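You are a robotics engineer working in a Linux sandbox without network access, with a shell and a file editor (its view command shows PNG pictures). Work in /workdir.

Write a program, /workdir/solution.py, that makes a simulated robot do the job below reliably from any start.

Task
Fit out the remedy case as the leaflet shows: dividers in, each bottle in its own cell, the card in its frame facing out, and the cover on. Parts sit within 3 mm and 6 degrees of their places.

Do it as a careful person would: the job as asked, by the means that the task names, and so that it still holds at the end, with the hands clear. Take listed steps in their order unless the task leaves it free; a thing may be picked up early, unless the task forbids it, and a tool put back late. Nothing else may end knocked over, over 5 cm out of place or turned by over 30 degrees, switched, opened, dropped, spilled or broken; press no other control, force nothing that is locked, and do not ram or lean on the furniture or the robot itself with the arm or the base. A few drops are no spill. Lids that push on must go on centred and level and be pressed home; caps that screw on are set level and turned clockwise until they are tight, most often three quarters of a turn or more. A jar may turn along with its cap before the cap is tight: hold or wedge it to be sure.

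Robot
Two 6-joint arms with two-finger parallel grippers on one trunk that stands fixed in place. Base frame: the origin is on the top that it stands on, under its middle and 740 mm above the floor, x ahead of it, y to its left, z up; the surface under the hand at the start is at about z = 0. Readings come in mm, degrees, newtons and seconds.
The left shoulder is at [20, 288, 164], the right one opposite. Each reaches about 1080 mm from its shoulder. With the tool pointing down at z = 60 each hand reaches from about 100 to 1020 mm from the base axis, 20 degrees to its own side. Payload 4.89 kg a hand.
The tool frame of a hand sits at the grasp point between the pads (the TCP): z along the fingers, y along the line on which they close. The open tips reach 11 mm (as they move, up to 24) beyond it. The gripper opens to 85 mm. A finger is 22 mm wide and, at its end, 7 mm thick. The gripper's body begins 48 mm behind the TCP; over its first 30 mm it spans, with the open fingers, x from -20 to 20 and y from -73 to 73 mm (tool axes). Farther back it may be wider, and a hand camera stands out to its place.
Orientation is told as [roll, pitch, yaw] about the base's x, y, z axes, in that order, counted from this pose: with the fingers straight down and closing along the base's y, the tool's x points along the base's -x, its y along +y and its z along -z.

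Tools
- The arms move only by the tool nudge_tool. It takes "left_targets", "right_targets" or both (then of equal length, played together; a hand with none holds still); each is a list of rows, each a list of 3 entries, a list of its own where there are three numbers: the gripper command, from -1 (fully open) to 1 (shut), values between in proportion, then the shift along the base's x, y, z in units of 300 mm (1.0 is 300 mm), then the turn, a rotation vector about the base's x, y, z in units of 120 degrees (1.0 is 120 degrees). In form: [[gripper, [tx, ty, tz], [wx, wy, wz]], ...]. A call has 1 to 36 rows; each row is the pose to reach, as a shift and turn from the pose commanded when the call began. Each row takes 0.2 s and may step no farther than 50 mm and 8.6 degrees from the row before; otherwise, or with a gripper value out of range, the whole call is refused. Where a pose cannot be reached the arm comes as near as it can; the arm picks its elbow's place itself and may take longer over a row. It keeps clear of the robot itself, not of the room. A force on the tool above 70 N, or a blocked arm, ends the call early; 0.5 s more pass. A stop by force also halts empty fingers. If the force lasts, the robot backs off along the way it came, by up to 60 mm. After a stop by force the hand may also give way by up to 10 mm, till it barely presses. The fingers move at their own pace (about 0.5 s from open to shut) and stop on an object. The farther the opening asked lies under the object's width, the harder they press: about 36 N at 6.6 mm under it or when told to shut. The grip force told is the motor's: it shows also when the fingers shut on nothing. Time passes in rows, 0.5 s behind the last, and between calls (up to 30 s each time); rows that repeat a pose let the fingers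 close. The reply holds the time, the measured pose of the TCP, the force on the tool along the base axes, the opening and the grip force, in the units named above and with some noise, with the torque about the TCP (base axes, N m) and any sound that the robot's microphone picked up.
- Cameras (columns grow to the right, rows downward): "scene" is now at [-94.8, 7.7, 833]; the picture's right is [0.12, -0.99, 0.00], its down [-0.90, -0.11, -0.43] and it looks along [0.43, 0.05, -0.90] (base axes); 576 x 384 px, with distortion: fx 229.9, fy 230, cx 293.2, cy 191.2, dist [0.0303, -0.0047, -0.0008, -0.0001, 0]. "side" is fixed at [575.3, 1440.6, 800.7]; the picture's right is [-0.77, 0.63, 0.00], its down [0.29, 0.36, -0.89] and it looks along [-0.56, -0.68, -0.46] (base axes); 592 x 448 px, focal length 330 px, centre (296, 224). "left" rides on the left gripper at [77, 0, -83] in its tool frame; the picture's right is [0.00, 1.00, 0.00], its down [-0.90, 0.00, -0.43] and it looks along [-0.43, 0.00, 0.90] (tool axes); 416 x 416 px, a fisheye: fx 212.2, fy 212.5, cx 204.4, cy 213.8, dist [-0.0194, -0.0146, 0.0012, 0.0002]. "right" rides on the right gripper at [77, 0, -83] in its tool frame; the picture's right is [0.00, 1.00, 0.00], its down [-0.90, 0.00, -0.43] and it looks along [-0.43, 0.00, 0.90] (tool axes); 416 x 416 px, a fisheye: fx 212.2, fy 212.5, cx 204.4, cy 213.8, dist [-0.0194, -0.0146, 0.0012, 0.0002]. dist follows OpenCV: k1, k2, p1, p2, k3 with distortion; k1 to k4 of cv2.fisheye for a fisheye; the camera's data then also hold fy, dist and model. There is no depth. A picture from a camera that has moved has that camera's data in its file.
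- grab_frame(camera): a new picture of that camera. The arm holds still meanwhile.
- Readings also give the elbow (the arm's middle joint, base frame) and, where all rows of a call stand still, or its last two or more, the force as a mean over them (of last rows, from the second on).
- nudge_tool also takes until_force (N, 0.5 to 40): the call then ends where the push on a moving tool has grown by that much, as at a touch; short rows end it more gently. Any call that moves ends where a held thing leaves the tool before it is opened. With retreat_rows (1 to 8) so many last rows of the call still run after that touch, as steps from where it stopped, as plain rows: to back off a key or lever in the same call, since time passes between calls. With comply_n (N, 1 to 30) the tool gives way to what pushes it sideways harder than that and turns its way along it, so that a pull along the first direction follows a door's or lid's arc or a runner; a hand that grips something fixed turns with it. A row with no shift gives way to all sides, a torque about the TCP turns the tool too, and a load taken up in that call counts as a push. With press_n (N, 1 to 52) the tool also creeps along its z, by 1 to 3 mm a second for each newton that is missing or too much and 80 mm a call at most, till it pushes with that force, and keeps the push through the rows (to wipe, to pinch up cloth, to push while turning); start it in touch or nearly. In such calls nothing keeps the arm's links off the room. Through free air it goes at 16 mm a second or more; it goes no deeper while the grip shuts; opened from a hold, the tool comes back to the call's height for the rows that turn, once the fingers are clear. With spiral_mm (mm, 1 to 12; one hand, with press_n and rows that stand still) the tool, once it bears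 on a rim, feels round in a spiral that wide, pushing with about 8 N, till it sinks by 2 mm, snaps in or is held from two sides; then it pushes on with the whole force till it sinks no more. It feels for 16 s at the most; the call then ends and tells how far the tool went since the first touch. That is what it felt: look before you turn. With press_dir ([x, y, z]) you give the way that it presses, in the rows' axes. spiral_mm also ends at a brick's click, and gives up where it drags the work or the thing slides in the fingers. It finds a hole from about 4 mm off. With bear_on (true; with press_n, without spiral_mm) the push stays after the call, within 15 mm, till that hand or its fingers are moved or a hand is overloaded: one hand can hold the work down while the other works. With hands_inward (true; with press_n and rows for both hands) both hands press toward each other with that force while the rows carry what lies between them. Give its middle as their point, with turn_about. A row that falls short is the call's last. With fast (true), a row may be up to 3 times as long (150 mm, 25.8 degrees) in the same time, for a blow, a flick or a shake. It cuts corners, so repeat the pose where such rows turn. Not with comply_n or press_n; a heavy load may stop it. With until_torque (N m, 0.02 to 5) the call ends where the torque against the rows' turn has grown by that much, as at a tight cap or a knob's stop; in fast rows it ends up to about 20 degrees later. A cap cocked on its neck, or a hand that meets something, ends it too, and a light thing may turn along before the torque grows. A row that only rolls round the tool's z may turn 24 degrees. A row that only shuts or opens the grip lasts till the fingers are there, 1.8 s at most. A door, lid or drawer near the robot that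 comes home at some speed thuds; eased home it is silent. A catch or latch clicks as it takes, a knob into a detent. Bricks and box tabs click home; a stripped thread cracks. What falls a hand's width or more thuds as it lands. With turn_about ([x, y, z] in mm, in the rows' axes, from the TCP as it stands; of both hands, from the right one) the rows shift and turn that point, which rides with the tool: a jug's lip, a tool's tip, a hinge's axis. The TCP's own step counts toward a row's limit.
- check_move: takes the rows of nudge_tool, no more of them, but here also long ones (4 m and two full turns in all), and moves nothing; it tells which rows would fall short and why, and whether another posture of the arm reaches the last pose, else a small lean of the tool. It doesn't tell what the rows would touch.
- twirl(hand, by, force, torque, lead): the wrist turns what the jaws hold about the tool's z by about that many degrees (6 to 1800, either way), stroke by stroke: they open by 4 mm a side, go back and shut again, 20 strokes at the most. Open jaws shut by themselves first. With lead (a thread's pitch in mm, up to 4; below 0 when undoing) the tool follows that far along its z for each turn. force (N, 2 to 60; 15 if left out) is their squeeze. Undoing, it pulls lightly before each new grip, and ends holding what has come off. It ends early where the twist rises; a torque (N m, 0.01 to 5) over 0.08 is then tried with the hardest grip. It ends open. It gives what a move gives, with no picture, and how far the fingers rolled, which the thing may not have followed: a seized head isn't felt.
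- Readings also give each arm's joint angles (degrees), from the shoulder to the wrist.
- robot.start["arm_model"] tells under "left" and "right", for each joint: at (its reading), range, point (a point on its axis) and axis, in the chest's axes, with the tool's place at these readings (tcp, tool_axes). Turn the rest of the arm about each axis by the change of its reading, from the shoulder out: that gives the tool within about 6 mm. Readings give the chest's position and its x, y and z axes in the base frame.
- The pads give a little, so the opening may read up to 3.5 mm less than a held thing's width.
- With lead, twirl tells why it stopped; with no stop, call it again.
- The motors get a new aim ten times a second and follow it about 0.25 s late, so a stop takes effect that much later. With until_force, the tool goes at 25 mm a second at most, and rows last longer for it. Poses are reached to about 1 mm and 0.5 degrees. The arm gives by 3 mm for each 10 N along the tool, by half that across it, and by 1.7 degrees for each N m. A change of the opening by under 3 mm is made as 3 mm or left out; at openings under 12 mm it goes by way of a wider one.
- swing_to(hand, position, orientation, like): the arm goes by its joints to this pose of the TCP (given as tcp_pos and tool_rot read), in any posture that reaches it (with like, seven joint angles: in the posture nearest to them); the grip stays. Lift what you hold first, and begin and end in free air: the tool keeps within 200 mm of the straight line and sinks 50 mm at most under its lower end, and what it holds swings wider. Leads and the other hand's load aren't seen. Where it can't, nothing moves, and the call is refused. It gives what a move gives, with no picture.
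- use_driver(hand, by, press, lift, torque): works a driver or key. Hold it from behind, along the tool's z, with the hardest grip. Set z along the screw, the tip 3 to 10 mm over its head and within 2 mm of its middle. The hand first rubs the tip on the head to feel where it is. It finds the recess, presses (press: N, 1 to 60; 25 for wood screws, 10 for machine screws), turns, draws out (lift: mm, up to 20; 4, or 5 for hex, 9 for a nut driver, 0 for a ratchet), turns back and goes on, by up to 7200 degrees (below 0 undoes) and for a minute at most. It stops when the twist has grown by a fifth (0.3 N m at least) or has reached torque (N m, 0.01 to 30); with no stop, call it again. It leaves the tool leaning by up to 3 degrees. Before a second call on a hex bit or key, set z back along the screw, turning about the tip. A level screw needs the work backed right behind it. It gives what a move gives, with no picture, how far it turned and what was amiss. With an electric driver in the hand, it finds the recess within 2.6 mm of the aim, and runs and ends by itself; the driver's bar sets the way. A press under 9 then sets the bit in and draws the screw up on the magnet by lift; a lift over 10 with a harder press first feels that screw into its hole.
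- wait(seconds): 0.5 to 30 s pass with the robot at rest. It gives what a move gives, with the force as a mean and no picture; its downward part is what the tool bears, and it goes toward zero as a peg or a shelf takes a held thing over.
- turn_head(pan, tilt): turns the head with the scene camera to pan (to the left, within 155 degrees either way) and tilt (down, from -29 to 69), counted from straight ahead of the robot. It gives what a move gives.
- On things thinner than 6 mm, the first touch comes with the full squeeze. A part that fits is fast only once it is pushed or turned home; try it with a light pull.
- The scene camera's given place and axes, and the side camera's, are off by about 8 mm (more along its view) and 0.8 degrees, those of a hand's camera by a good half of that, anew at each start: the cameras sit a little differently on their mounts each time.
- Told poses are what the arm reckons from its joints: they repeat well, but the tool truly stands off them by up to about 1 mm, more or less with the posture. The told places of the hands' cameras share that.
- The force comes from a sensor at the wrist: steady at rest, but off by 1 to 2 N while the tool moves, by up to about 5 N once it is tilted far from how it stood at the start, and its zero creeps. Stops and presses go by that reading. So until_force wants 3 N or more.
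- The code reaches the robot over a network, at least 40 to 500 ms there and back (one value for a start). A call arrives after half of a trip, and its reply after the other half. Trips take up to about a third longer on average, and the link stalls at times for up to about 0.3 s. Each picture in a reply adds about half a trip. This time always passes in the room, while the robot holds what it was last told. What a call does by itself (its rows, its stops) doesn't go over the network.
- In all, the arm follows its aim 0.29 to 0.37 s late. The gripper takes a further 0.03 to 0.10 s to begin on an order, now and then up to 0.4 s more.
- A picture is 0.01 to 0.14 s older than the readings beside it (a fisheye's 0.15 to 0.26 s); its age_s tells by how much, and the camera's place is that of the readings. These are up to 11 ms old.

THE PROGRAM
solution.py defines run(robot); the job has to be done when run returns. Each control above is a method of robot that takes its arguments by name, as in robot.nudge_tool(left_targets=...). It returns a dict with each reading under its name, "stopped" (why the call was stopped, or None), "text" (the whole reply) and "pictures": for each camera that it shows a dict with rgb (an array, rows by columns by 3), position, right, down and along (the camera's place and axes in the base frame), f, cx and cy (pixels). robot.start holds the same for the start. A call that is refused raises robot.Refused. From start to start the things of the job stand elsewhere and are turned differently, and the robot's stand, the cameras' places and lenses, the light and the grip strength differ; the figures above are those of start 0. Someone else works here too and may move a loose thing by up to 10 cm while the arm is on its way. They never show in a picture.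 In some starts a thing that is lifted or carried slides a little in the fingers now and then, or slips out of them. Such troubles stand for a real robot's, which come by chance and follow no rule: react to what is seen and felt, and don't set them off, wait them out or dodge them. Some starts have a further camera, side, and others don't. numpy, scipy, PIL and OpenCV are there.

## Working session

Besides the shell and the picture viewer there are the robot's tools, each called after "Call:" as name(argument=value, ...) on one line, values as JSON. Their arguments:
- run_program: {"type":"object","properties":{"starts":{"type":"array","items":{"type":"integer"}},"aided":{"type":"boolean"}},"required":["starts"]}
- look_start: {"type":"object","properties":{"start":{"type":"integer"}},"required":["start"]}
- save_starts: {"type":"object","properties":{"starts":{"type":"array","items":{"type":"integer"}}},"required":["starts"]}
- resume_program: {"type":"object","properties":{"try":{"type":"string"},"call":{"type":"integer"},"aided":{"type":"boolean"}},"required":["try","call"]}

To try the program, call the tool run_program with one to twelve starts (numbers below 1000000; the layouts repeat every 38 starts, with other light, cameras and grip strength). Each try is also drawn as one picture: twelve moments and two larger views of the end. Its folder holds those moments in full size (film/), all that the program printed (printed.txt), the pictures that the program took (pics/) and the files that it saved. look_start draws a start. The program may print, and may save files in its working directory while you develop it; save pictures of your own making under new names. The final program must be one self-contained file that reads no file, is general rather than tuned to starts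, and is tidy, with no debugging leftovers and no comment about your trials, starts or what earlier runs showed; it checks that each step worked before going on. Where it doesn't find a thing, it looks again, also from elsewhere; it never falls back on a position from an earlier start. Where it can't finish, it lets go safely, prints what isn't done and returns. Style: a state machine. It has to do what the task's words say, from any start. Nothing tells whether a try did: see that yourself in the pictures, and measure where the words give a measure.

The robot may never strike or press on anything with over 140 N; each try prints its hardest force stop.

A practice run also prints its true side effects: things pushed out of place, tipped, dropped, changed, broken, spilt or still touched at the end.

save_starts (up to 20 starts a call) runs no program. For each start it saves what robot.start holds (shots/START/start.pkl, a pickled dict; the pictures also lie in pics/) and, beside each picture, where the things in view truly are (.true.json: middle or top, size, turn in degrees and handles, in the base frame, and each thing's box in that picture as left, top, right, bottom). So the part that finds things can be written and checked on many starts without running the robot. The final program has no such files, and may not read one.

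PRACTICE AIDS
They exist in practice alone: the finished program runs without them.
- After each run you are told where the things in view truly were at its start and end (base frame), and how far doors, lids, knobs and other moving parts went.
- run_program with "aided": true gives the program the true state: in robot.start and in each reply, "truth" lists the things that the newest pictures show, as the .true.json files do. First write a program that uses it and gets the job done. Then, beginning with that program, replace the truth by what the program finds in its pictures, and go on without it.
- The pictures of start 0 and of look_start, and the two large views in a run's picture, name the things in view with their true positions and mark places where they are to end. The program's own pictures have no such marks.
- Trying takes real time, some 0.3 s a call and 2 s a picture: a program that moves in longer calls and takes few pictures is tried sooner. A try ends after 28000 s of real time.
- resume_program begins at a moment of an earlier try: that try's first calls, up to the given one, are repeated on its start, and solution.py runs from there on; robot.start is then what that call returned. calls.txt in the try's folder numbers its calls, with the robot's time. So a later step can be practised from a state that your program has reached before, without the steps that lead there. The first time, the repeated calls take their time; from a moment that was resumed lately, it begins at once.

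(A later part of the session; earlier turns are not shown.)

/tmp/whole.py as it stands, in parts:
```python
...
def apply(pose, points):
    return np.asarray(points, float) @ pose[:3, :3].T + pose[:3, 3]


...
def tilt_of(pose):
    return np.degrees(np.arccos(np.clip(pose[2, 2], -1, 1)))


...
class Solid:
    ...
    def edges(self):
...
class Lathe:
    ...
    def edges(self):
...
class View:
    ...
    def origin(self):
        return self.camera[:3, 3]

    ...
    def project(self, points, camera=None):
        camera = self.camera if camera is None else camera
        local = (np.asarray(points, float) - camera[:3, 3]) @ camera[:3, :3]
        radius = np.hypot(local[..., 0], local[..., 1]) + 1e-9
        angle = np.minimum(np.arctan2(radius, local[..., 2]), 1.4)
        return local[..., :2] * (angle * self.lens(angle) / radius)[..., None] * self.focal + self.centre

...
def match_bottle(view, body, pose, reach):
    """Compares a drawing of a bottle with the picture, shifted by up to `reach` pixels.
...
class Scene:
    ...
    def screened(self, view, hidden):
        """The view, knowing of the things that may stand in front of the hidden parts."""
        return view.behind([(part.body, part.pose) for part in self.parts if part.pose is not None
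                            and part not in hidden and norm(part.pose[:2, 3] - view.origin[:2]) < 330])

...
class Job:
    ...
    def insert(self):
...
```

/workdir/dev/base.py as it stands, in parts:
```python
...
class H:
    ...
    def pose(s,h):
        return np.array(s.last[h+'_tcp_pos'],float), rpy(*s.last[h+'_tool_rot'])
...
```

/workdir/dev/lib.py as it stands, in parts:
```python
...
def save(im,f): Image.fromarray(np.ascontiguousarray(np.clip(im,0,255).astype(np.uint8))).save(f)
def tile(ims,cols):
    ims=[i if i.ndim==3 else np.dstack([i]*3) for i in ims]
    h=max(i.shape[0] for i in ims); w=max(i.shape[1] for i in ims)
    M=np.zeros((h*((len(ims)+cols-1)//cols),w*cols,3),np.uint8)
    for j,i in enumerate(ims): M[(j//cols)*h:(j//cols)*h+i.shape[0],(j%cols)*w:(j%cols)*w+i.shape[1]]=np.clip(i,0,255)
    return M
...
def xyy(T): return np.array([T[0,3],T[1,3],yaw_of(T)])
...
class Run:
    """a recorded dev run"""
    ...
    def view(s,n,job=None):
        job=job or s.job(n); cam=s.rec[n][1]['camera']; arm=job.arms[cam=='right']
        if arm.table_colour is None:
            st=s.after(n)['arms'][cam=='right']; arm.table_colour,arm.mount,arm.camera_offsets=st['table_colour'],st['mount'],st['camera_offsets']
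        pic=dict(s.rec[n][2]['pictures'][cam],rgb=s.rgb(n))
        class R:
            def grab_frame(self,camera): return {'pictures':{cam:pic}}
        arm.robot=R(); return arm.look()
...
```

```bash
cd /workdir; cat dev/tail.py dev/lib.py dev/sumry.py dev/errs.py dev/events.py dev/log.py; ls runs | tail -40
```

```text
# ======================================================== development only
import pickle, sys, time, traceback
_LOG = open("log.txt", "w")
_REC = []
def _log(*a):
    _LOG.write(" ".join(str(x) for x in a) + "\n"); _LOG.flush()
def _six(T):
    if T is None: return None
    return np.round(np.r_[T[:3, 3], Rotation.from_matrix(T[:3, :3]).as_euler("xyz", degrees=True)], 1).tolist()
class _Spy:
    def __init__(s, robot):
        s.r, s.start, s.Refused, s.n, s.job, s.truth = robot, robot.start, robot.Refused, 0, None, {}
        _REC.append(("start", {}, {k: v for k, v in robot.start.items() if k != "pictures"}))
    def __getattr__(s, name):
        def call(**kw):
            s.n += 1
            try:
                reply = getattr(s.r, name)(**kw)
            except s.r.Refused as e:
                _log("  #%d %s REFUSED %s" % (s.n, name, e)); _REC.append((name, kw, None)); raise
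            lean = {k: v for k, v in reply.items() if k != "pictures"}
            if reply.get("pictures"):
                lean["pictures"] = {c: {k: v for k, v in p.items() if k != "rgb"} for c, p in reply["pictures"].items()}
                for c, p in reply["pictures"].items():
                    cv2.imwrite("p%04d.png" % s.n, np.ascontiguousarray(p["rgb"][..., ::-1]))
            _REC.append((name, kw, lean))
            h = "left" if "left_targets" in kw else "right"
            if name == "nudge_tool":
                extra = {k: v for k, v in kw.items() if "targets" not in k}
                _log("  #%d %.0fs %s rows %d %s pos %s rot %s F %s T %s w %s %s" % (s.n, reply["time_s"], h[0], len(kw[h + "_targets"]), extra or "", reply[h + "_tcp_pos"], reply[h + "_tool_rot"],
                     reply[h + "_contact_force"], reply[h + "_wrist_torque"], reply[h + "_grip_width"], ("STOP " + reply["stopped"]) if reply["stopped"] else ""),
                     *["%s=%s" % (k, v) for k, v in reply.items() if "sound" in k or "heard" in k or "micro" in k])
            elif name == "check_move":
                if any("short" in k for k in reply): _log("  #%d check fails: %s" % (s.n, reply["text"][:300].replace("\n", " ")))
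            else:
                _log("  #%d %s" % (s.n, name))
            if name == "grab_frame" and "truth" in reply and s.job and s.job.holding:
                a = s.job.arm; near = min(reply["truth"], key=lambda t: norm(apply(a.pose, [0, 0, -30]) - t["centre"]))
                if norm(apply(inv(a.pose), near["centre"])[:2]) < 25: _log("     held", near["name"][:14], np.round(apply(inv(a.pose), near["centre"]), 1).tolist(), "tilt", near["tilt"])
            if "truth" in reply:
                for i, t in enumerate(reply["truth"]):
                    if "divider" in t["name"]: continue
                    old = s.truth.get(t["name"])
                    own = s.job and s.job.holding and norm(s.job.arm.pose[:2, 3] - t["centre"][:2]) < 40 and t["centre"][2] > 30 and "case" not in t["name"]
                    if old and not own and norm(np.subtract(old["centre"], t["centre"])) > 1.8:
                        _log("     TRUTH %s %s yaw %s -> %s yaw %s tilt %s" % (t["name"], old["centre"], old["yaw"], t["centre"], t["yaw"], t["tilt"]))
                    s.truth[t["name"]] = t
            return reply
        return call
_fit_model = fit_model
def fit_model(views, models, pose, *a, **k):
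    fit = _fit_model(views, models, pose, *a, **k)
    f = sys._getframe(1)
    while f.f_code.co_name in ("<listcomp>", "best_fit", "fit_case", "<genexpr>"): f = f.f_back
    _log("     fit %s q %.2f n %d at %s moved %s" % (f.f_code.co_name, fit.quality, fit.count, _six(fit.pose), _six(inv(pose) @ fit.pose)))
    return fit
def _trace(name):
    inner = getattr(Job, name)
    def outer(self):
        t = time.process_time()
        _log("%s %s" % (name.upper(), self.part.name if self.part and name != "choose" else ""))
        _STATES.append((self.arm.robot.n, name, pickle.dumps(_state(self))))
        step = inner(self)
        if time.process_time() - t > 6: _log("     cpu %.1f" % (time.process_time() - t))
        if name == "check" and STOP_AFTER and self.part.name == STOP_AFTER: return Step.DONE
        return step
    setattr(Job, name, outer)
_STATES = []
def _state(job):
    sc = job.scene
    return dict(parts=[{k: v for k, v in vars(p).items() if k not in ("looks", "body", "boxes")} for p in sc.parts],
                scene={k: v for k, v in vars(sc).items() if k not in ("parts", "card", "cover")},
                arms=[{k: v for k, v in vars(a).items() if k != "robot"} for a in job.arms], arm=job.arms.index(job.arm),
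                part=sc.parts.index(job.part) if job.part else None,
                job={k: v for k, v in vars(job).items() if k not in ("arms", "arm", "scene", "part")})
def _restore(job, st):
    for p, d in zip(job.scene.parts, st["parts"]): vars(p).update({k: v for k, v in d.items() if k in ("pose", "fitted", "tries", "in_rack") or k not in vars(p)})
    vars(job.scene).update(st["scene"])
    for a, d in zip(job.arms, st["arms"]): vars(a).update(d)
    job.arm = job.arms[st["arm"]]; job.part = job.scene.parts[st["part"]] if st["part"] is not None else None
    vars(job).update(st["job"])
for _s in Step:
    if _s is not Step.DONE: _trace(_s.name.lower())
STOP_AFTER = None
RESUME = None
#OPTIONS
def run(robot):
    t0 = time.time(); job = None
    if RESUME:
        n, name, blob = RESUME
        robot.start.update({k: v for k, v in RESUME_START.items() if k not in robot.start})
    spy = _Spy(robot)
    try:
        job = spy.job = Job(spy)
        if RESUME:
            spy.n = n; _restore(job, pickle.loads(blob)); step = Step[name.upper()]
            while step is not Step.DONE: step = getattr(job, step.name.lower())()
        else:
            job.run()
    except Exception:
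        _log(traceback.format_exc()); print(traceback.format_exc()[-600:])
    pickle.dump((_REC, _STATES), open("rec.pkl", "wb"))
    print("calls", spy.n, "real %.0f cpu %.0f" % (time.time() - t0, time.process_time()), "tries", "".join(str(min(p.tries, 9)) for p in job.scene.parts))
import glob,pickle,sys,time,json,os
import numpy as np
np.set_printoptions(precision=2,suppress=True,linewidth=200)
_src=''.join(open(f).read() for f in sorted(glob.glob('/workdir/src/[a-y]_*.py')))
open('/tmp/whole.py','w').write(_src); sys.path.insert(0,'/tmp')
from whole import *
from PIL import Image
def load(f): return pickle.load(open(f,'rb'))
def save(im,f): Image.fromarray(np.ascontiguousarray(np.clip(im,0,255).astype(np.uint8))).save(f)
def tile(ims,cols):
    ims=[i if i.ndim==3 else np.dstack([i]*3) for i in ims]
    h=max(i.shape[0] for i in ims); w=max(i.shape[1] for i in ims)
    M=np.zeros((h*((len(ims)+cols-1)//cols),w*cols,3),np.uint8)
    for j,i in enumerate(ims): M[(j//cols)*h:(j//cols)*h+i.shape[0],(j%cols)*w:(j%cols)*w+i.shape[1]]=np.clip(i,0,255)
    return M
def campose(d):
    c=np.eye(4); u,_,vt=np.linalg.svd(np.array([d['right'],d['down'],d['along']],float).T); c[:3,:3]=u@vt; c[:3,3]=d['position']; return c
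def dataview(s,n,mount=None):
    m=load(f'/workdir/runs/008_start{s}/meta.pkl'); d=load(f'/workdir/runs/008_start{s}/{n}.pkl')
    h,(p,R),o=m['reads'][n]; tool=np.eye(4); tool[:3,:3]=R@np.diag([-1.,1,-1]); tool[:3,3]=p
    bias=np.mean([np.array(load(f'/workdir/runs/008_start{s}/{k}.pkl')['position'])-r[1][0]-r[1][1]@[77,0,-82.6] for k,r in m['reads'].items() if r[0]==h],0)
    c=shifted(campose(d),-bias)
    return View(d,c if mount is None else c@mount,[(finger_screen(o),tool)],np.mean([np.median(load(f'/workdir/runs/008_start{s}/{n[0]}_s{i}.pkl')['rgb'][40:220,90:326].reshape(-1,3),0) for i in (0,1)],0))
def truth(s): return load(f'/workdir/runs/008_start{s}/meta.pkl')['truth']
def truecase(s):
    t=truth(s)[0]; return frame(*t['centre'][:2],0,t['yaw'])@frame(0,4)
def xyy(T): return np.array([T[0,3],T[1,3],yaw_of(T)])
def six(T): return np.r_[T[:3,3],Rotation.from_matrix(T[:3,:3]).as_rotvec(degrees=True)]
def overlay(v,solid,pose,k=4,size=None,pad=14):
    pts,found,n,st=match_edges(v,solid,pose,2)
    im=cv2.resize(v.rgb,None,fx=k,fy=k,interpolation=cv2.INTER_CUBIC); im=np.clip(im*(200/np.percentile(im,99)),0,255).astype(np.uint8)
    px=v.project(apply(pose,pts))
    for p,q,s in zip(px,found,st):
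        ok=s>0.03 and norm(p-q)<1
        cv2.circle(im,tuple(np.round((p+0.5)*k-0.5).astype(int)),1,(0,255,255) if ok else (255,0,255),-1)
    c=v.project(pose[None,:3,3]) if not len(px) else px
    a=np.maximum((c.min(0)-pad)*k,0).astype(int); b=((c.max(0)+pad)*k).astype(int)
    return np.rot90(im[a[1]:b[1],a[0]:b[0]],2)
STARTS=[1,3,5,14,16,20,22,23,24,35]
import whole
class Run:
    """a recorded dev run"""
    def __init__(s,name):
        s.dir=f'/workdir/runs/{name}'; s.rec,s.states=load(s.dir+'/rec.pkl')
    def state(s,n): return pickle.loads([x for x in s.states if x[0]<n][-1][2])
    def after(s,n): return pickle.loads([x for x in s.states if x[0]>=n][0][2])
    def rgb(s,n): return cv2.imread(s.dir+'/p%04d.png'%n)[...,::-1]
    def job(s,n,after=False):
        """the job as at the state in which call n was made, with the arms' readings of then"""
        class R: start=s.rec[0][2]; Refused=Exception
        job=Job(R()); st=s.after(n) if after else s.state(n)
        for p,d in zip(job.scene.parts,st['parts']): vars(p).update({k:v for k,v in d.items() if k in ('pose','fitted','tries','in_rack')})
        vars(job.scene).update(st['scene'])
        for a,d in zip(job.arms,st['arms']): vars(a).update(d)
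        job.arm=job.arms[st['arm']]; job.part=job.scene.parts[st['part']] if st['part'] is not None else None
        vars(job).update(st['job'])
        last=[r for r in s.rec[:n+1] if r[2] and 'left_tcp_pos' in r[2]][-1][2]
        for a in job.arms: a.read(last); a.aim=a.pose
        return job
    def view(s,n,job=None):
        job=job or s.job(n); cam=s.rec[n][1]['camera']; arm=job.arms[cam=='right']
        if arm.table_colour is None:
            st=s.after(n)['arms'][cam=='right']; arm.table_colour,arm.mount,arm.camera_offsets=st['table_colour'],st['mount'],st['camera_offsets']
        pic=dict(s.rec[n][2]['pictures'][cam],rgb=s.rgb(n))
        class R:
            def grab_frame(self,camera): return {'pictures':{cam:pic}}
        arm.robot=R(); return arm.look()
    def truth(s,n): return [r for r in s.rec[:n+1] if r[2] and 'truth' in r[2]][-1][2]['truth']
def big(rgb,k=2): return np.rot90(cv2.resize(np.ascontiguousarray(rgb),None,fx=k,fy=k,interpolation=cv2.INTER_CUBIC),2)
def joined(first,second,n):
    """a resumed run with the calls of the run that it came from"""
    a,b=Run(first),Run(second); b.rec=a.rec[:n+1]+b.rec[1:]; return b
"""sumry.py RUN...: one line a part"""
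import sys,re
for run in sys.argv[1:]:
    print('==',run); cur=None; out=[]
    n=0
    for l in open(f'/workdir/runs/{run}/log.txt'):
        m=re.match(r'\s+#(\d+)',l)
        if m: n=int(m.group(1))
        m=re.match(r'([A-Z_]+) ?(.*)',l)
        if m and m.group(1)!='CHOOSE':
            if m.group(2)!=cur: cur=m.group(2); out.append('\n%s #%d:'%(''.join(w[:3] for w in cur.split()[:3] if w!='bottle'),n))
            out.append(' '+m.group(1)[:2])
        elif 'STOP' in l: out.append('(%s)'%re.search(r'pos \[[^,]*,[^,]*, ([^\]]*)\]',l).group(1))
        elif 'TRUTH' in l and 'case' not in l:
            m=re.search(r'TRUTH (\w+).*?\[(.*?)\].*?\[(.*?)\].*tilt (.*)',l); a,b=eval(m.group(2)),eval(m.group(3))
            if a[2]<53 and b[2]<53: out.append(' <%s %d,%d t%s>'%(m.group(1),b[0]-a[0],b[1]-a[1],m.group(4)))
        elif 'Error' in l or 'REFUSED' in l: out.append(' !'+l.strip()[:100])
    print(''.join(out).strip())
"""errs.py RUNNO: where the bottles truly stand in their cells at the end (aided runs)"""
import sys; sys.path.insert(0,'/workdir/dev')
from lib import *
NAMES='yarrow arnica valerian nettle sage chamomile hawthorn juniper skullcap fennel'.split()
def case_of(tr):
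    """the case's pose from the dividers' and its own told places"""
    c=[t for t in tr if 'remedy' in t['name']][0]; T=frame(*c['centre'][:2],0,c['yaw'])@frame(0,4)
    return T
def errors(r,n):
    seen={}
    for x in r.rec[:n+1]:
        if x[2] and 'truth' in x[2]:
            for t in x[2]['truth']: seen[t['name'].split()[0] if 'bottle' in t['name'] else t['name']]=t
    T=case_of(list(seen.values())); job=r.job(n)
    if job.scene.case is not None and abs(wrap(yaw_of(job.scene.case)-yaw_of(T)))<1: T=frame(*T[:2,3],0,yaw_of(job.scene.case))
    homes=[p.home[:2,3] for p in job.scene.parts if p.is_bottle]
    return {nm:apply(inv(T),seen[nm]['centre'])[:2]-h for nm,h in zip(NAMES,homes) if nm in seen}
if __name__=='__main__':
    for d in sorted(glob.glob(f'/workdir/runs/{sys.argv[1]}_start*'),key=lambda d:int(d.split('start')[1])):
        r=Run(os.path.basename(d)); e=errors(r,len(r.rec)-1)
        print(d.split('start')[1],' '.join('%.1f'%norm(v) if norm(v)<20 else '-' for v in e.values()))
"""events.py RUNNO: slides, slips and moves"""
import sys; sys.path.insert(0,'/workdir/dev')
from lib import *
for d in sorted(glob.glob(f'/workdir/runs/{sys.argv[1]}_start*'),key=lambda d:int(d.split('start')[1])):
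    r=Run(os.path.basename(d)); out=[]; names=[p.name for p in make_parts()]; parts=make_parts(); first={}
    sts=[(n,name,pickle.loads(b)) for n,name,b in r.states]
    for k,(n,name,st) in enumerate(sts):
        if name=='carry' and sts[k-1][1]=='grasp': hold=st['job']['hold']
        if name=='release' and st['part']!=17:
            p=parts[st['part']]; dz=(st['arms'][st['arm']]['pose']@inv(hold))[2,3]-p.home[2,3]
            if abs(dz)>2: out.append('slid %s %.1f #%d'%(names[st['part']],dz,n))
        if k and name=='choose' and sts[k-1][1] in('carry','insert'): out.append('LOST %s #%d'%(names[st['part']],n))
        poses={nm:q['pose'] for nm,q in zip(names,st['parts']) if not q['fitted'] and (name=='grasp' or nm!=names[st['part'] or 0]) and 'bottle' in nm or nm=='cover' and not st['job']['holding'] and not q['fitted'] and name not in('check',)}
        poses.update(case=st['scene']['case'],rack=st['scene']['rack'])
        for nm,T in poses.items():
            if T is None: continue
            if nm in first and norm(first[nm][:2,3]-T[:2,3])>12: out.append('moved %s %s #%d'%(nm,(T-first[nm])[:2,3].round(0),n))
            first[nm]=T
    print(d.split('start')[1],'; '.join(out))
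"""log.py RUN [from] [to] [regex]: a run's log without repeats"""
import sys,re
lines=open(f'/workdir/runs/{sys.argv[1]}/log.txt').read().split('\n')
a=int(sys.argv[2]) if len(sys.argv)>2 else 0; b=int(sys.argv[3]) if len(sys.argv)>3 else 10**6
pat=sys.argv[4] if len(sys.argv)>4 else '.'
n=0; fails=0
for l in lines:
    m=re.match(r'\s+#(\d+)',l)
    if m: n=int(m.group(1))
    if not a<=n<=b or not re.search(pat,l): continue
    if 'check fails' in l:
        fails+=1
        if fails>2: continue
        l=l[:170]
    elif fails>2: print('  (%d failed checks)'%fails); fails=0
    else: fails=0
    if 'grab_frame' in l and pat=='.': l=l.split()[0]+' pic'
    print(re.sub(r'\.0\b','',l.replace(', ',',').replace("{'until_force': ","uf").strip())[:230])
008_start14
008_start16
008_start20
008_start22
008_start23
008_start24
008_start3
008_start35
008_start5
009_start0
010_start2
010_start31
010_start34
010_start8
011_start2
011_start37
012_start0
013_start0
013_start14
013_start22
013_start3
013_start36
013_start5
014_start0
014_start5
015_start0
015_start5
016_start5
017_start5
018_start5
019_start0
019_start10
019_start11
019_start12
019_start13
019_start3
019_start4
019_start6
019_start7
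019_start9
```

View /workdir/start0/pics/000_scene.png

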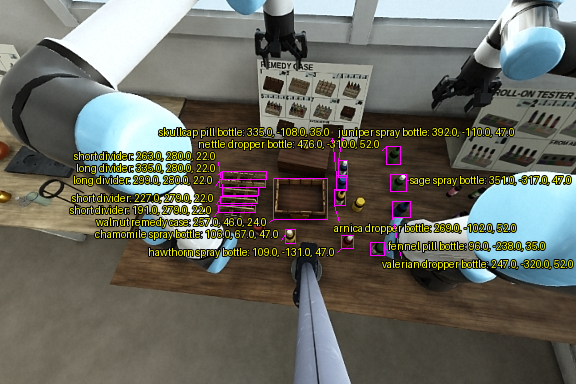

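```bash
cd /workdir; for s in 0 3 4 6 7 9 10 11 12 13; do echo -n "$s: "; grep -h 'check fails' runs/019_start$s/log.txt | sed -E 's/.*check fails: //; s/[-0-9.]+/N/g' | cut -c1-170 | sort | uniq -c | sort -rn | head -3; done 2>&1 | cut -c1-230; grep -h 'check fails' runs/019_start4/log.txt | head -2; python3 dev/log.py 015_start5 480 500 | cut -c1-200
```

```text
0:     129 left hand would fall short: row N, N, N (row N: the arm would meet the other arm; short by N mm and N degrees; no clear posture reaches the last pose from here; it does w
     35 left hand would fall short: row N, N, N, N (row N: the arm would meet the other arm; short by N mm and N degrees; no clear posture reaches the last pose from here; it doe
      9 left hand would fall short: row N, N, N, N, N (row N: the arm would meet the other arm; short by N mm and N degrees; no clear posture reaches the last pose from here; it 
3:       3 right hand would fall short: row N, N (row N: the arm would meet the other arm; short by N mm and N degrees; no clear posture reaches the last pose from here)
      1 right hand would fall short: row N, N, N, N, N, N, N, N, N, N, N, N, N, N (row N: the arm would meet the other arm; short by N mm and N degrees; no clear posture reaches 
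      1 right hand would fall short: row N, N, N, N, N, N, N, N, N, N, N, N, N (row N: the arm would meet the other arm; short by N mm and N degrees; no clear posture reaches the
4:      74 left hand would fall short: row N, N, N (row N: the arm would meet the other arm; short by N mm and N degrees; no clear posture reaches the last pose from here; it does w
     28 left hand would fall short: row N, N, N, N (row N: the arm would meet the other arm; short by N mm and N degrees; no clear posture reaches the last pose from here)
     22 left hand would fall short: row N, N, N, N (row N: the arm would meet the other arm; short by N mm and N degrees; no clear posture reaches the last pose from here; it doe
6: 7:       4 left hand would fall short: row N (row N: the arm would meet the robot's body; short by N mm and N degrees; no clear posture reaches the last pose from here; it does with
9: 10: 11: 12: 13: 
  #333 check fails: left hand would fall short: row 12, 13, 14, 15 (row 12: the arm would meet the other arm; short by 4.0 mm and 0.0 degrees; no clear posture reaches the last pose from here; it does with the tool turned by [-21.0, -21.0, 0.0] degrees about the base axes)
  #334 check fails: left hand would fall short: row 12, 13, 14, 15 (row 12: the arm would meet the other arm; short by 3.0 mm and 0.0 degrees; no clear posture reaches the last pose from here; it does with the tool turned by [-21.0, -21.0, 0.0] degrees about the base axes)
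#480 pic
held juniper spray  [-32.8,29.5,-153.8] tilt 0
fit see_hold q 0.61 n 100 at [277.9,121.1,130.5,0.2,1.3,30.3] moved [-1.1,-0.1,0.1,0,1.2,0]
fit see_case q 0.76 n 758 at [219.2,67.5,0,0,0,75.6] moved [-0.8,0.8,0,0,0,-0.2]
INSERT red pill bottle
#481 876s r rows 2  pos [276.7,119,198.3] rot [-0.2,-1.4,30.4] F [-0.1,-0.6,-0.3] T [0.13,-0.01,-0.01] w 26
#482 882s r rows 33 uf3.5} pos [278,120,86.5] rot [-0.2,-1.4,30.4] F [-0.3,-0.3,0.2] T [0.08,-0.04,0.01] w 26 STOP stopped in row 29 (right hand): the force on the tool changed by as much as was asked
RELEASE red pill bottle
#483 884s r rows 3  pos [278,120,86.5] rot [-0.2,-1.4,30.4] F [-0.3,-0.4,0.1] T [0.09,-0.07,0.01] w 38
#484 886s r rows 5  pos [277.4,119.8,160.2] rot [-0.2,-1.4,30.4] F [0.9,-0.3,-1.1] T [0.09,0.11,-0.01] w 38
CHECK red pill bottle
#485 pic
fit see_case q 0.75 n 746 at [219.2,67.8,0,0,0,75.6] moved [0.3,0.1,0,0,0,0]
fit check q 0.36 n 76 at [278.9,121.2,8,0,0,30.6] moved [0.8,0.1,0,0,0,-0]
CHOOSE
APPROACH card
#487 892s l rows 19  pos [165.9,818.5,599.9] rot [0.2,-0.1,94.2] F [1,0.7,0.5] T [-0.09,0.18,0] w 38.4
#489 896s r rows 9  pos [340.8,310,159.6] rot [0.4,0.1,70] F [0.4,0.1,-1] T [0.02,0.04,0] w 38
#490 898s r rows 3  pos [340.7,310,159.6] rot [0.4,0.1,70] F [0.7,-0.4,-0.4] T [0.09,0.1,-0.01] w 18
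#491 pic
fit see_rack q 0.97 n 32 at [441.7,272.3,0,0,0,-110] moved [1.1,-0.5,0,0,0,0.2]
fit see_part q 0.97 n 32 at [340.3,309.2,6,0,0,-110] moved [-0,-0,0,0,0,0]
GRASP card
#492 900s r rows 5  pos [340.1,308.8,79.5] rot [-0.1,0.2,70] F [-0.3,-1.1,0.3] T [0.2,-0.06,0] w 18
#493 902s r rows 5 uf6} pos [340.2,309.1,60.1] rot [-0.1,0.2,70] F [0.7,-0.2,-0.5] T [0.06,0.09,-0.01] w 18
#494 904s r rows 3  pos [340.3,309.1,60.3] rot [-0.1,0.2,70] F [0.9,-0.3,0.1] T [0.08,0.1,0] w 1.6
#495 pic
held juniper spray  [-204.3,37.7,-5.9] tilt 0
fit see_hold q 0.81 n 65 at [340.2,308.6,6,0.1,-0.2,-110.2] moved [0.3,-0,0,0,0,-0.2]
CARRY card
#496 906s r rows 3  pos [340.2,308.9,100.4] rot [-0.1,0.2,70] F [0.6,-0.9,-0.2] T [0.16,0.06,-0.01] w 1.6
#498 913s r rows 29  pos [294.4,48,118.3] rot [0.4,-0.1,-104] F [0.1,-0.4,-0.2] T [0.08,-0.02,0.01] w 1.6
#499 pic
held fennel pill bo [22,-35.6,-75.1] tilt 0
fit see_hold q 0.70 n 68 at [294.5,47.2,65,-0.4,0.1,75.9] moved [-0.9,0.1,1,0,0,0.1]
fit see_case q 0.64 n 436 at [219.4,67.7,0,0,0,75.6] moved [-0.1,-0.2,0,0,0,0.1]
INSERT card
#500 916s r rows 2  pos [294.1,48.8,96.8] rot [-0.1,0,-103.9] F [0.4,-0.6,0] T [0.12,0.04,-0.01] w 1.6
```

```bash
cd /workdir; cat > dev/t25.py <<'E'
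import sys; sys.path.insert(0,'/workdir/dev')
from lib import *
ims=[]
for s in (0,3,4,6,7,9,10,11,12,13):
    r=Run(f'019_start{s}')
    n0=[x[0] for x in r.states if x[1]=='choose'][0]
    job=r.job(n0,after=True); card=job.scene.card.pose
    ns=[i for i,x in enumerate(r.rec) if x[0]=='grab_frame' and i<n0+140]
    best={}
    for n in ns:
        c=apply(inv(card),r.rec[n][2]['pictures'][r.rec[n][1]['camera']]['position'])
        side=np.sign(c[1]); sc=abs(c[1])/norm(c)**3
        v=r.view(n); px=v.project(apply(card,[[0,0,30]]))
        if norm(px-v.centre)<195 and sc>best.get(side,(0,))[0]: best[side]=(sc,v)
    for side in (-1,1):
        if side not in best: ims.append(np.zeros((100,140,3))); continue
        v=best[side][1]; xs=np.linspace(-35,35,140)*-side; zs=np.linspace(46,-4,100)
        P=np.stack(np.broadcast_arrays(xs[None],side*1.0,zs[:,None]),-1)
        im=cv2.remap(v.rgb,np.float32(v.project(apply(card,P))),None,cv2.INTER_CUBIC); ims.append(im*200/np.percentile(im,98))
save(tile(ims,8),'/workdir/v/cards.png')
E
python3 dev/t25.py
```

```text
(no output)
```

View /workdir/v/cards.png

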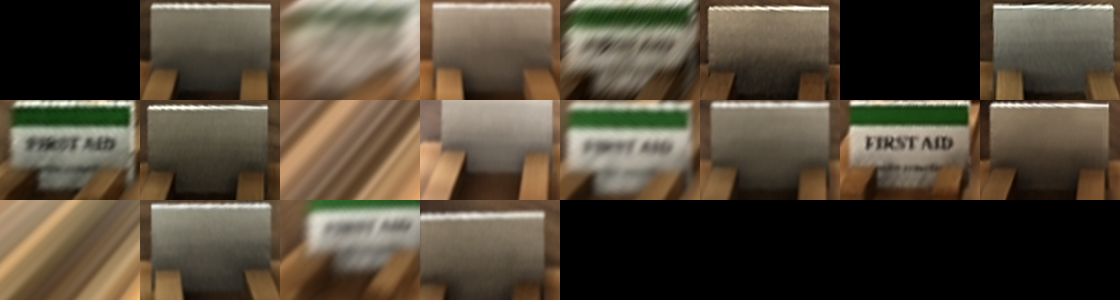

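```bash
cd /workdir; python3 dev/log.py 019_start9 95 150 'fit see_rack|fit see_part|^[A-Z]|STOP' | cut -c1-150 | head -40; cat > dev/t26.py <<'E'
import sys; sys.path.insert(0,'/workdir/dev')
from lib import *
r=Run('019_start9'); last=None
for n,x in enumerate(r.rec[:150]):
    if x[2] and 'truth' in x[2]:
        d=sorted([(t['centre'],t['yaw'],t['tilt']) for t in x[2]['truth'] if 'short' in t['name']])
        if d!=last and len(d)==3: print(n,d); last=d
E
python3 dev/t26.py | cut -c1-200 | head -20
```

```text
#95 181s l rows 26 uf14} pos [270.9,7.5,45.7] rot [-0.1,24.2,-105.8] F [-0.5,-0.1,4.4] T [-0.17,-0.01,-0.05] w 4 STOP stopped in row 25 (left hand): t
RELEASE long divider 2
CHECK long divider 2
CHOOSE
APPROACH short divider 1
fit see_rack q 0.77 n 234 at [301.6,281.7,0,0,0,-78.8] moved [0.8,-2,0,0,0,-0.6]
fit see_part q 0.98 n 91 at [300.2,281.8,6,0,0,-78.3] moved [-0.4,-1.3,0,0,0,0.4]
GRASP short divider 1
CARRY short divider 1
INSERT short divider 1
#113 205s l rows 19 uf14} pos [275.6,-77.5,85.4] rot [0,23.9,-15.5] F [-1.1,-1.9,1.7] T [0.24,-0.16,-0.14] w 4 STOP stopped in row 13 (left hand): the
#120 228s l rows 26 uf14} pos [302.3,6.3,45.4] rot [0.3,23.9,-15.7] F [-1.7,-1.5,1.1] T [0.2,-0.2,-0.15] w 4 STOP stopped in row 25 (left hand): the f
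RELEASE short divider 1
CHECK short divider 1
CHOOSE
APPROACH short divider 2
fit see_rack q 0.42 n 165 at [300.1,282.8,0,0,0,-78.8] moved [-1.3,-1.3,0,0,0,-0]
fit see_rack q 0.45 n 181 at [298.3,280.1,0,0,0,-78.9] moved [-4.4,-0.3,0,0,0,2.1]
fit see_rack q 0.32 n 192 at [153.2,287,0,0,0,101.2] moved [0.9,-1.6,0,0,0,-0.8]
fit see_rack q 0.27 n 153 at [155.2,259.3,0,0,0,96.2] moved [3.7,1.2,0,0,0,0.2]
fit see_rack q 0.24 n 153 at [370.4,217.7,0,0,0,-71.8] moved [0.9,0.9,0,0,0,0.2]
fit see_rack q 0.23 n 211 at [114,292.7,0,0,0,95.9] moved [-5.5,3.1,0,0,0,2.9]
fit see_rack q 0.29 n 204 at [149.6,309.5,0,0,0,101.7] moved [0.4,-3,0,0,0,-3.3]
SEARCH short divider 2
0 [([237.0, 268.0, 22.0], -78.0, 0), ([272.0, 276.0, 22.0], -78.0, 0), ([307.0, 284.0, 22.0], -78.0, 0)]
55 [([236.0, 268.0, 22.0], -78.0, 0), ([270.0, 276.0, 22.0], -78.0, 5), ([306.0, 284.0, 22.0], -78.0, 1)]
57 [([236.0, 268.0, 22.0], -78.0, 0), ([270.0, 276.0, 22.0], -78.0, 5), ([306.0, 284.0, 22.0], -78.0, 0)]
80 [([233.0, 268.0, 22.0], -78.0, 0), ([269.0, 276.0, 22.0], -78.0, 0), ([303.0, 283.0, 22.0], -78.0, 5)]
105 [([232.0, 268.0, 22.0], -78.0, 8), ([264.0, 275.0, 22.0], -78.0, 8), ([301.0, 283.0, 22.0], -79.0, 0)]
107 [([232.0, 268.0, 22.0], -78.0, 8), ([264.0, 275.0, 22.0], -78.0, 8), ([301.0, 283.0, 62.0], -79.0, 0)]
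109 [([232.0, 268.0, 22.0], -78.0, 8), ([264.0, 275.0, 22.0], -78.0, 8), ([306.0, 6.0, 80.0], -16.0, 0)]
112 [([232.0, 268.0, 22.0], -78.0, 8), ([264.0, 275.0, 22.0], -78.0, 8), ([268.0, -75.0, 76.0], -16.0, 0)]
113 [([232.0, 268.0, 22.0], -78.0, 8), ([264.0, 275.0, 22.0], -78.0, 8), ([269.0, -76.0, 64.0], -16.0, 0)]
114 [([232.0, 268.0, 22.0], -78.0, 8), ([264.0, 275.0, 22.0], -78.0, 8), ([293.0, 9.0, 69.0], -16.0, 0)]
116 [([232.0, 268.0, 22.0], -78.0, 8), ([264.0, 275.0, 22.0], -78.0, 8), ([293.0, 9.0, 68.0], -16.0, 2)]
117 [([232.0, 268.0, 22.0], -78.0, 8), ([264.0, 275.0, 22.0], -78.0, 8), ([293.0, 9.0, 55.0], -16.0, 3)]
118 [([232.0, 268.0, 22.0], -78.0, 8), ([264.0, 275.0, 22.0], -78.0, 8), ([296.0, 8.0, 51.0], -16.0, 0)]
119 [([232.0, 268.0, 22.0], -78.0, 8), ([264.0, 275.0, 22.0], -78.0, 8), ([296.0, 8.0, 52.0], -16.0, 0)]
120 [([232.0, 268.0, 22.0], -78.0, 8), ([264.0, 275.0, 22.0], -78.0, 8), ([296.0, 8.0, 24.0], -16.0, 0)]
```

```bash
cd /workdir; cat > dev/t27.py <<'E'
import sys; sys.path.insert(0,'/workdir/dev')
from lib import *
# agreement of loose bottles in approach pictures
rows=[]
for s in (0,3,4,6,7,9,10,11,12,13):
    r=Run(f'019_start{s}')
    for k,(n,name,b) in enumerate(r.states[:-1]):
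        if name!='approach': continue
        ns=[i for i in range(n+1,r.states[k+1][0]+1) if r.rec[i][0]=='grab_frame']
        if not ns: continue
        job=r.job(ns[0]); 
        if not job.part.is_bottle: continue
        v=r.view(ns[0],job)
        for p in job.scene.parts:
            if p.is_bottle and not p.fitted and p.pose is not None and norm(p.pose[:2,3]-v.origin[:2])<200:
                a,area,sh=match_bottle(job.scene.screened(v,[p]),p.body,p.pose,4)
                rows.append((a,area,s,ns[0],p.name,p is job.part,norm(p.pose[:2,3]-v.origin[:2]),v.project(apply(p.pose,[0,0,40])).round(),sh))
rows=[x for x in rows if x[1]>0]
rows.sort(key=lambda x:x[0])
print(len(rows),np.percentile([x[0] for x in rows],[1,5,25,50]))
for x in rows[:14]: print('%.2f'%x[0],*x[1:6],'%.0f'%x[6],*x[7:])
E
python3 dev/t27.py
```

```text
335 [0.21 0.56 0.78 0.85]
-0.75 1092 0 436 green pill bottle False 19 [199. 140.] [4 0]
-0.64 442 7 234 green pill bottle False 169 [285.   4.] [ 4 -4]
-0.27 1268 0 419 green pill bottle False 116 [243.  61.] [-1  0]
0.21 1187 12 281 red pill bottle False 168 [280. 243.] [0 1]
0.21 837 9 311 blue pill bottle False 135 [172. 238.] [-3  2]
0.35 982 0 294 blue spray bottle False 176 [289. 250.] [-2  2]
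0.35 567 9 311 blue spray bottle False 185 [87. 31.] [-1 -1]
0.42 112 4 177 blue pill bottle False 172 [168. -12.] [-4 -1]
0.44 1259 9 396 red pill bottle True 77 [207. 196.] [1 2]
0.44 668 6 198 yellow spray bottle False 133 [250. 230.] [0 1]
0.47 1302 9 311 red spray bottle True 77 [207. 196.] [-3  1]
0.47 1219 9 379 red pill bottle False 151 [112. 218.] [0 1]
0.51 1096 10 194 yellow pill bottle False 134 [142. 226.] [1 2]
0.51 1091 6 215 red pill bottle False 184 [ 79. 209.] [-1 -1]
```

```bash
cd /workdir; python3 dev/log.py 019_start9 48 57 | cut -c1-190; python3 dev/log.py 019_start9 100 107 | cut -c1-190; cat > dev/t26.py <<'E'
import sys; sys.path.insert(0,'/workdir/dev')
from lib import *
for s in (0,3,4,6,7,9,10,11,12,13):
    r=Run(f'019_start{s}'); out=[]
    for k,(n,name,b) in enumerate(r.states[:40]):
        if name=='grasp':
            st=pickle.loads(b)
            if st['part']<5: out.append('%s p%.0f'%(st['scene']['rack'][:2,3].round(0),tilt_of(st['job']['hold'])))
    print(s,*out)
E
python3 dev/t26.py
```

```text
#48 pic
fit calibrate q 0.92 n 1755 at [295.7,12.5,0,0,0,-106.2] moved [-0,-1,0,0,0,-0.1]
fit calibrate q 0.92 n 1756 at [295.7,12.5,0,0,0,-106.2] moved [-0,-0,0,0,0,-0]
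fit calibrate q 0.87 n 1745 at [295.7,12.5,0,0,0,73.8] moved [0,0,0,0,0,-0]
fit find_cover q 0.58 n 2403 at [488.8,50.7,0,0,0,85.7] moved [-0.9,-0.8,0,0,0,-4.3]
fit find_cover q 0.58 n 2400 at [488.8,50.7,0,0,0,85.7] moved [-0.8,-0.9,0,0,0,1.7]
fit find_cover q 0.58 n 2402 at [488.7,50.7,0,0,0,85.7] moved [-0.9,-0.9,0,0,0,-1.3]
fit see_rack q 0.75 n 3134 at [306,283.1,0,0,0,-78] moved [0.6,0.3,0,0,0,-0]
fit see_rack q 0.62 n 3094 at [305.9,283,0,0,0,102.1] moved [-0.8,-0.2,0,0,0,0.1]
fit see_rack q 0.52 n 2807 at [263.2,311.2,0,0,0,102.1] moved [-0.8,-2.5,0,0,0,-5.9]
fit see_rack q 0.47 n 3244 at [278.4,239.7,0,0,0,102.1] moved [-4.3,-2.4,0,0,0,6.1]
fit see_rack q 0.54 n 2829 at [296.7,326.4,0,0,0,-78] moved [3.3,2.7,0,0,0,-6]
fit see_rack q 0.51 n 3387 at [315.8,236.2,0,0,0,-78.2] moved [-2.2,3,0,0,0,5.8]
cpu 32.6
CHOOSE
APPROACH long divider 1
#50 94s l rows 21  pos [378.1,290.8,159.8] rot [-0.1,23.8,-78] F [-0.7,-0.4,2.1] T [-0.06,-0.14,-0.06] w 85.2
#51 96s l rows 3  pos [378.1,290.8,159.8] rot [-0.1,23.8,-78] F [-0.9,-0.3,2.3] T [-0.09,-0.16,-0.07] w 21.2
#52 pic
fit see_rack q 0.91 n 468 at [304.7,283.2,0,0,0,-78.1] moved [-0.3,-1.2,0,0,0,-0]
fit see_part q 0.98 n 106 at [375.2,298.5,6,0,0,-78.1] moved [-0.4,0.2,0,0,0,-0]
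GRASP long divider 1
#53 98s l rows 5  pos [377.3,291.7,72.8] rot [-0.1,23.9,-78] F [-0.6,-0.3,2.7] T [-0.13,-0.12,-0.06] w 21.2
#54 100s l rows 7 uf6} pos [376.6,291.8,43.9] rot [0.2,24.2,-78.4] F [-0.9,-0.6,2.7] T [-0.09,-0.13,-0.09] w 21.2
#55 102s l rows 3  pos [376.6,291.8,44.1] rot [0.2,24.2,-78.3] F [-1.1,0,3.8] T [-0.16,-0.13,-0.09] w 4
#56 pic
held long divider [2.5,0.8,-23.1] tilt 0
fit see_hold q 0.80 n 98 at [374.6,298.2,6,0.2,0.2,-78.7] moved [0.4,-0.7,0,0,0,-0.3]
CARRY long divider 1
#57 103s l rows 3  pos [376.5,292,83.3] rot [0.2,24.2,-78.3] F [-0.8,-0.1,1.4] T [-0.05,-0.1,-0.09] w 4
#100 188s l rows 10  pos [304.7,275.8,159.4] rot [0.1,24.2,-78.1] F [-1,-0.8,2.5] T [-0.02,-0.16,-0.08] w 16.8
#101 189s l rows 3  pos [304.7,275.8,159.4] rot [0.1,24.2,-78.1] F [-0.5,-0.8,2.2] T [0,-0.1,-0.06] w 20.8
#102 pic
fit see_rack q 0.77 n 234 at [301.6,281.7,0,0,0,-78.8] moved [0.8,-2,0,0,0,-0.6]
fit see_part q 0.98 n 91 at [300.2,281.8,6,0,0,-78.3] moved [-0.4,-1.3,0,0,0,0.4]
GRASP short divider 1
#103 191s l rows 5  pos [301.8,275.3,72.9] rot [0.3,24,-78.4] F [-0.7,-0.6,2.5] T [-0.07,-0.1,-0.05] w 20.8
#104 193s l rows 7 uf6} pos [301.8,275.4,43.5] rot [0.3,23.9,-78.4] F [-0.7,-0.6,2.5] T [-0.06,-0.11,-0.04] w 20.8
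#105 195s l rows 3  pos [301.8,275.4,43.5] rot [0.3,23.9,-78.4] F [-0.7,-0.4,2.5] T [-0.1,-0.11,-0.05] w 4
#106 pic
held short divider [1.8,0.6,-22.7] tilt 0
fit see_hold q 0.89 n 68 at [300.2,282.1,6,0.3,-0.1,-78.9] moved [-0,-0.4,0,-0,0,-0.4]
CARRY short divider 1
#107 196s l rows 3  pos [301.3,275.5,83.5] rot [0.3,23.9,-78.4] F [-0.3,-0.9,2.4] T [-0.02,-0.08,-0.06] w 4
0 [263. 279.] p31 [263. 280.] p31 [263. 279.] p24 [263. 279.] p24 [262. 280.] p17
3 [320. 412.] p24 [319. 412.] p24 [320. 413.] p24 [320. 412.] p24
4 [309. 295.] p24 [310. 295.] p24 [309. 296.] p24 [309. 296.] p24 [309. 296.] p10
6 [363. 363.] p24 [363. 362.] p24 [364. 363.] p24 [364. 362.] p24 [364. 362.] p10
7 [351. 343.] p24 [351. 343.] p24 [351. 343.] p24 [352. 343.] p24 [352. 343.] p10
9 [305. 283.] p24 [303. 283.] p24 [302. 282.] p24 [297. 283.] p0 [293. 284.] p0
10 [438. 337.] p24 [438. 337.] p24 [438. 337.] p24 [437. 337.] p24 [437. 337.] p10
11 [427. 332.] p24 [427. 332.] p24 [427. 332.] p24 [427. 332.] p24 [427. 333.] p10
12 [360. 366.] p24 [361. 366.] p24 [361. 366.] p24 [361. 365.] p24 [361. 365.] p10
13 [358. 286.] p24 [359. 287.] p24 [360. 288.] p24 [362. 288.] p24 [362. 290.] p10
```

```bash
cd /workdir; cat > dev/t28.py <<'E'
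import sys; sys.path.insert(0,'/workdir/dev')
from lib import *
ims=[]
for s,n,name in ((0,419,'green pill bottle'),(7,234,'green pill bottle'),(12,281,'red pill bottle'),(9,311,'blue pill bottle')):
    r=Run(f'019_start{s}'); job=r.job(n); v=r.view(n,job); p=[p for p in job.scene.parts if p.name==name][0]
    im=np.clip(v.rgb*200/np.percentile(v.rgb,98),0,255).astype(np.uint8).copy()
    for q in v.project(apply(p.pose,p.body.edges[0])): cv2.circle(im,tuple(np.round(q).astype(int)),0,(255,0,255),-1)
    ims.append(im); print(s,xyy(p.pose),[(t['name'][:8],t['centre']) for t in r.rec[0][2]['truth'] if 'pill' in t['name']], [ (n_,xyy(pickle.loads(b)['parts'][job.scene.parts.index(p)]['pose'])[:2].round(0)) for n_,nm,b in r.states if nm=='choose' and pickle.loads(b)['parts'][job.scene.parts.index(p)]['pose'] is not None][::3])
save(tile(ims,4),'/workdir/v/ff.png')
E
python3 dev/t28.py | sed 's/array//g' | cut -c1-420
```

```text
0 [  96.84 -235.35   -0.  ] [('skullcap', [335.0, -108.0, 35.0]), ('fennel p', [96.0, -238.0, 35.0])] [(48, ([  97., -235.])), (123, ([  97., -235.])), (290, ([  97., -235.])), (500, ([  96., -237.])), (555, ([221.,  66.])), (619, ([223.,  65.])), (703, ([223.,  65.]))]
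7 [58.97 88.69 -0.  ] [('skullcap', [459.0, -48.0, 35.0]), ('fennel p', [60.0, 90.0, 35.0])] [(48, ([59., 89.])), (123, ([59., 89.])), (194, ([59., 89.])), (264, ([59., 90.])), (315, ([59., 90.])), (366, ([191., 111.])), (437, ([190., 111.]))]
12 [331.03 -44.29  -0.  ] [('skullcap', [127.0, 109.0, 35.0]), ('fennel p', [452.0, -167.0, 35.0])] [(48, ([331., -44.])), (123, ([331., -44.])), (190, ([331., -44.])), (243, ([331., -44.])), (294, ([400., 225.])), (345, ([400., 225.])), (405, ([241.,  46.])), (489, ([240.,  46.]))]
9 [145.25  67.33  -0.  ] [('skullcap', [149.0, 67.0, 35.0]), ('fennel p', [129.0, -86.0, 35.0])] [(48, ([145.,  67.])), (123, ([145.,  67.])), (205, ([145.,  67.])), (256, ([145.,  67.])), (307, ([145.,  67.])), (358, ([274.,  82.])), (409, ([276.,  82.])), (493, ([276.,  82.]))]
```

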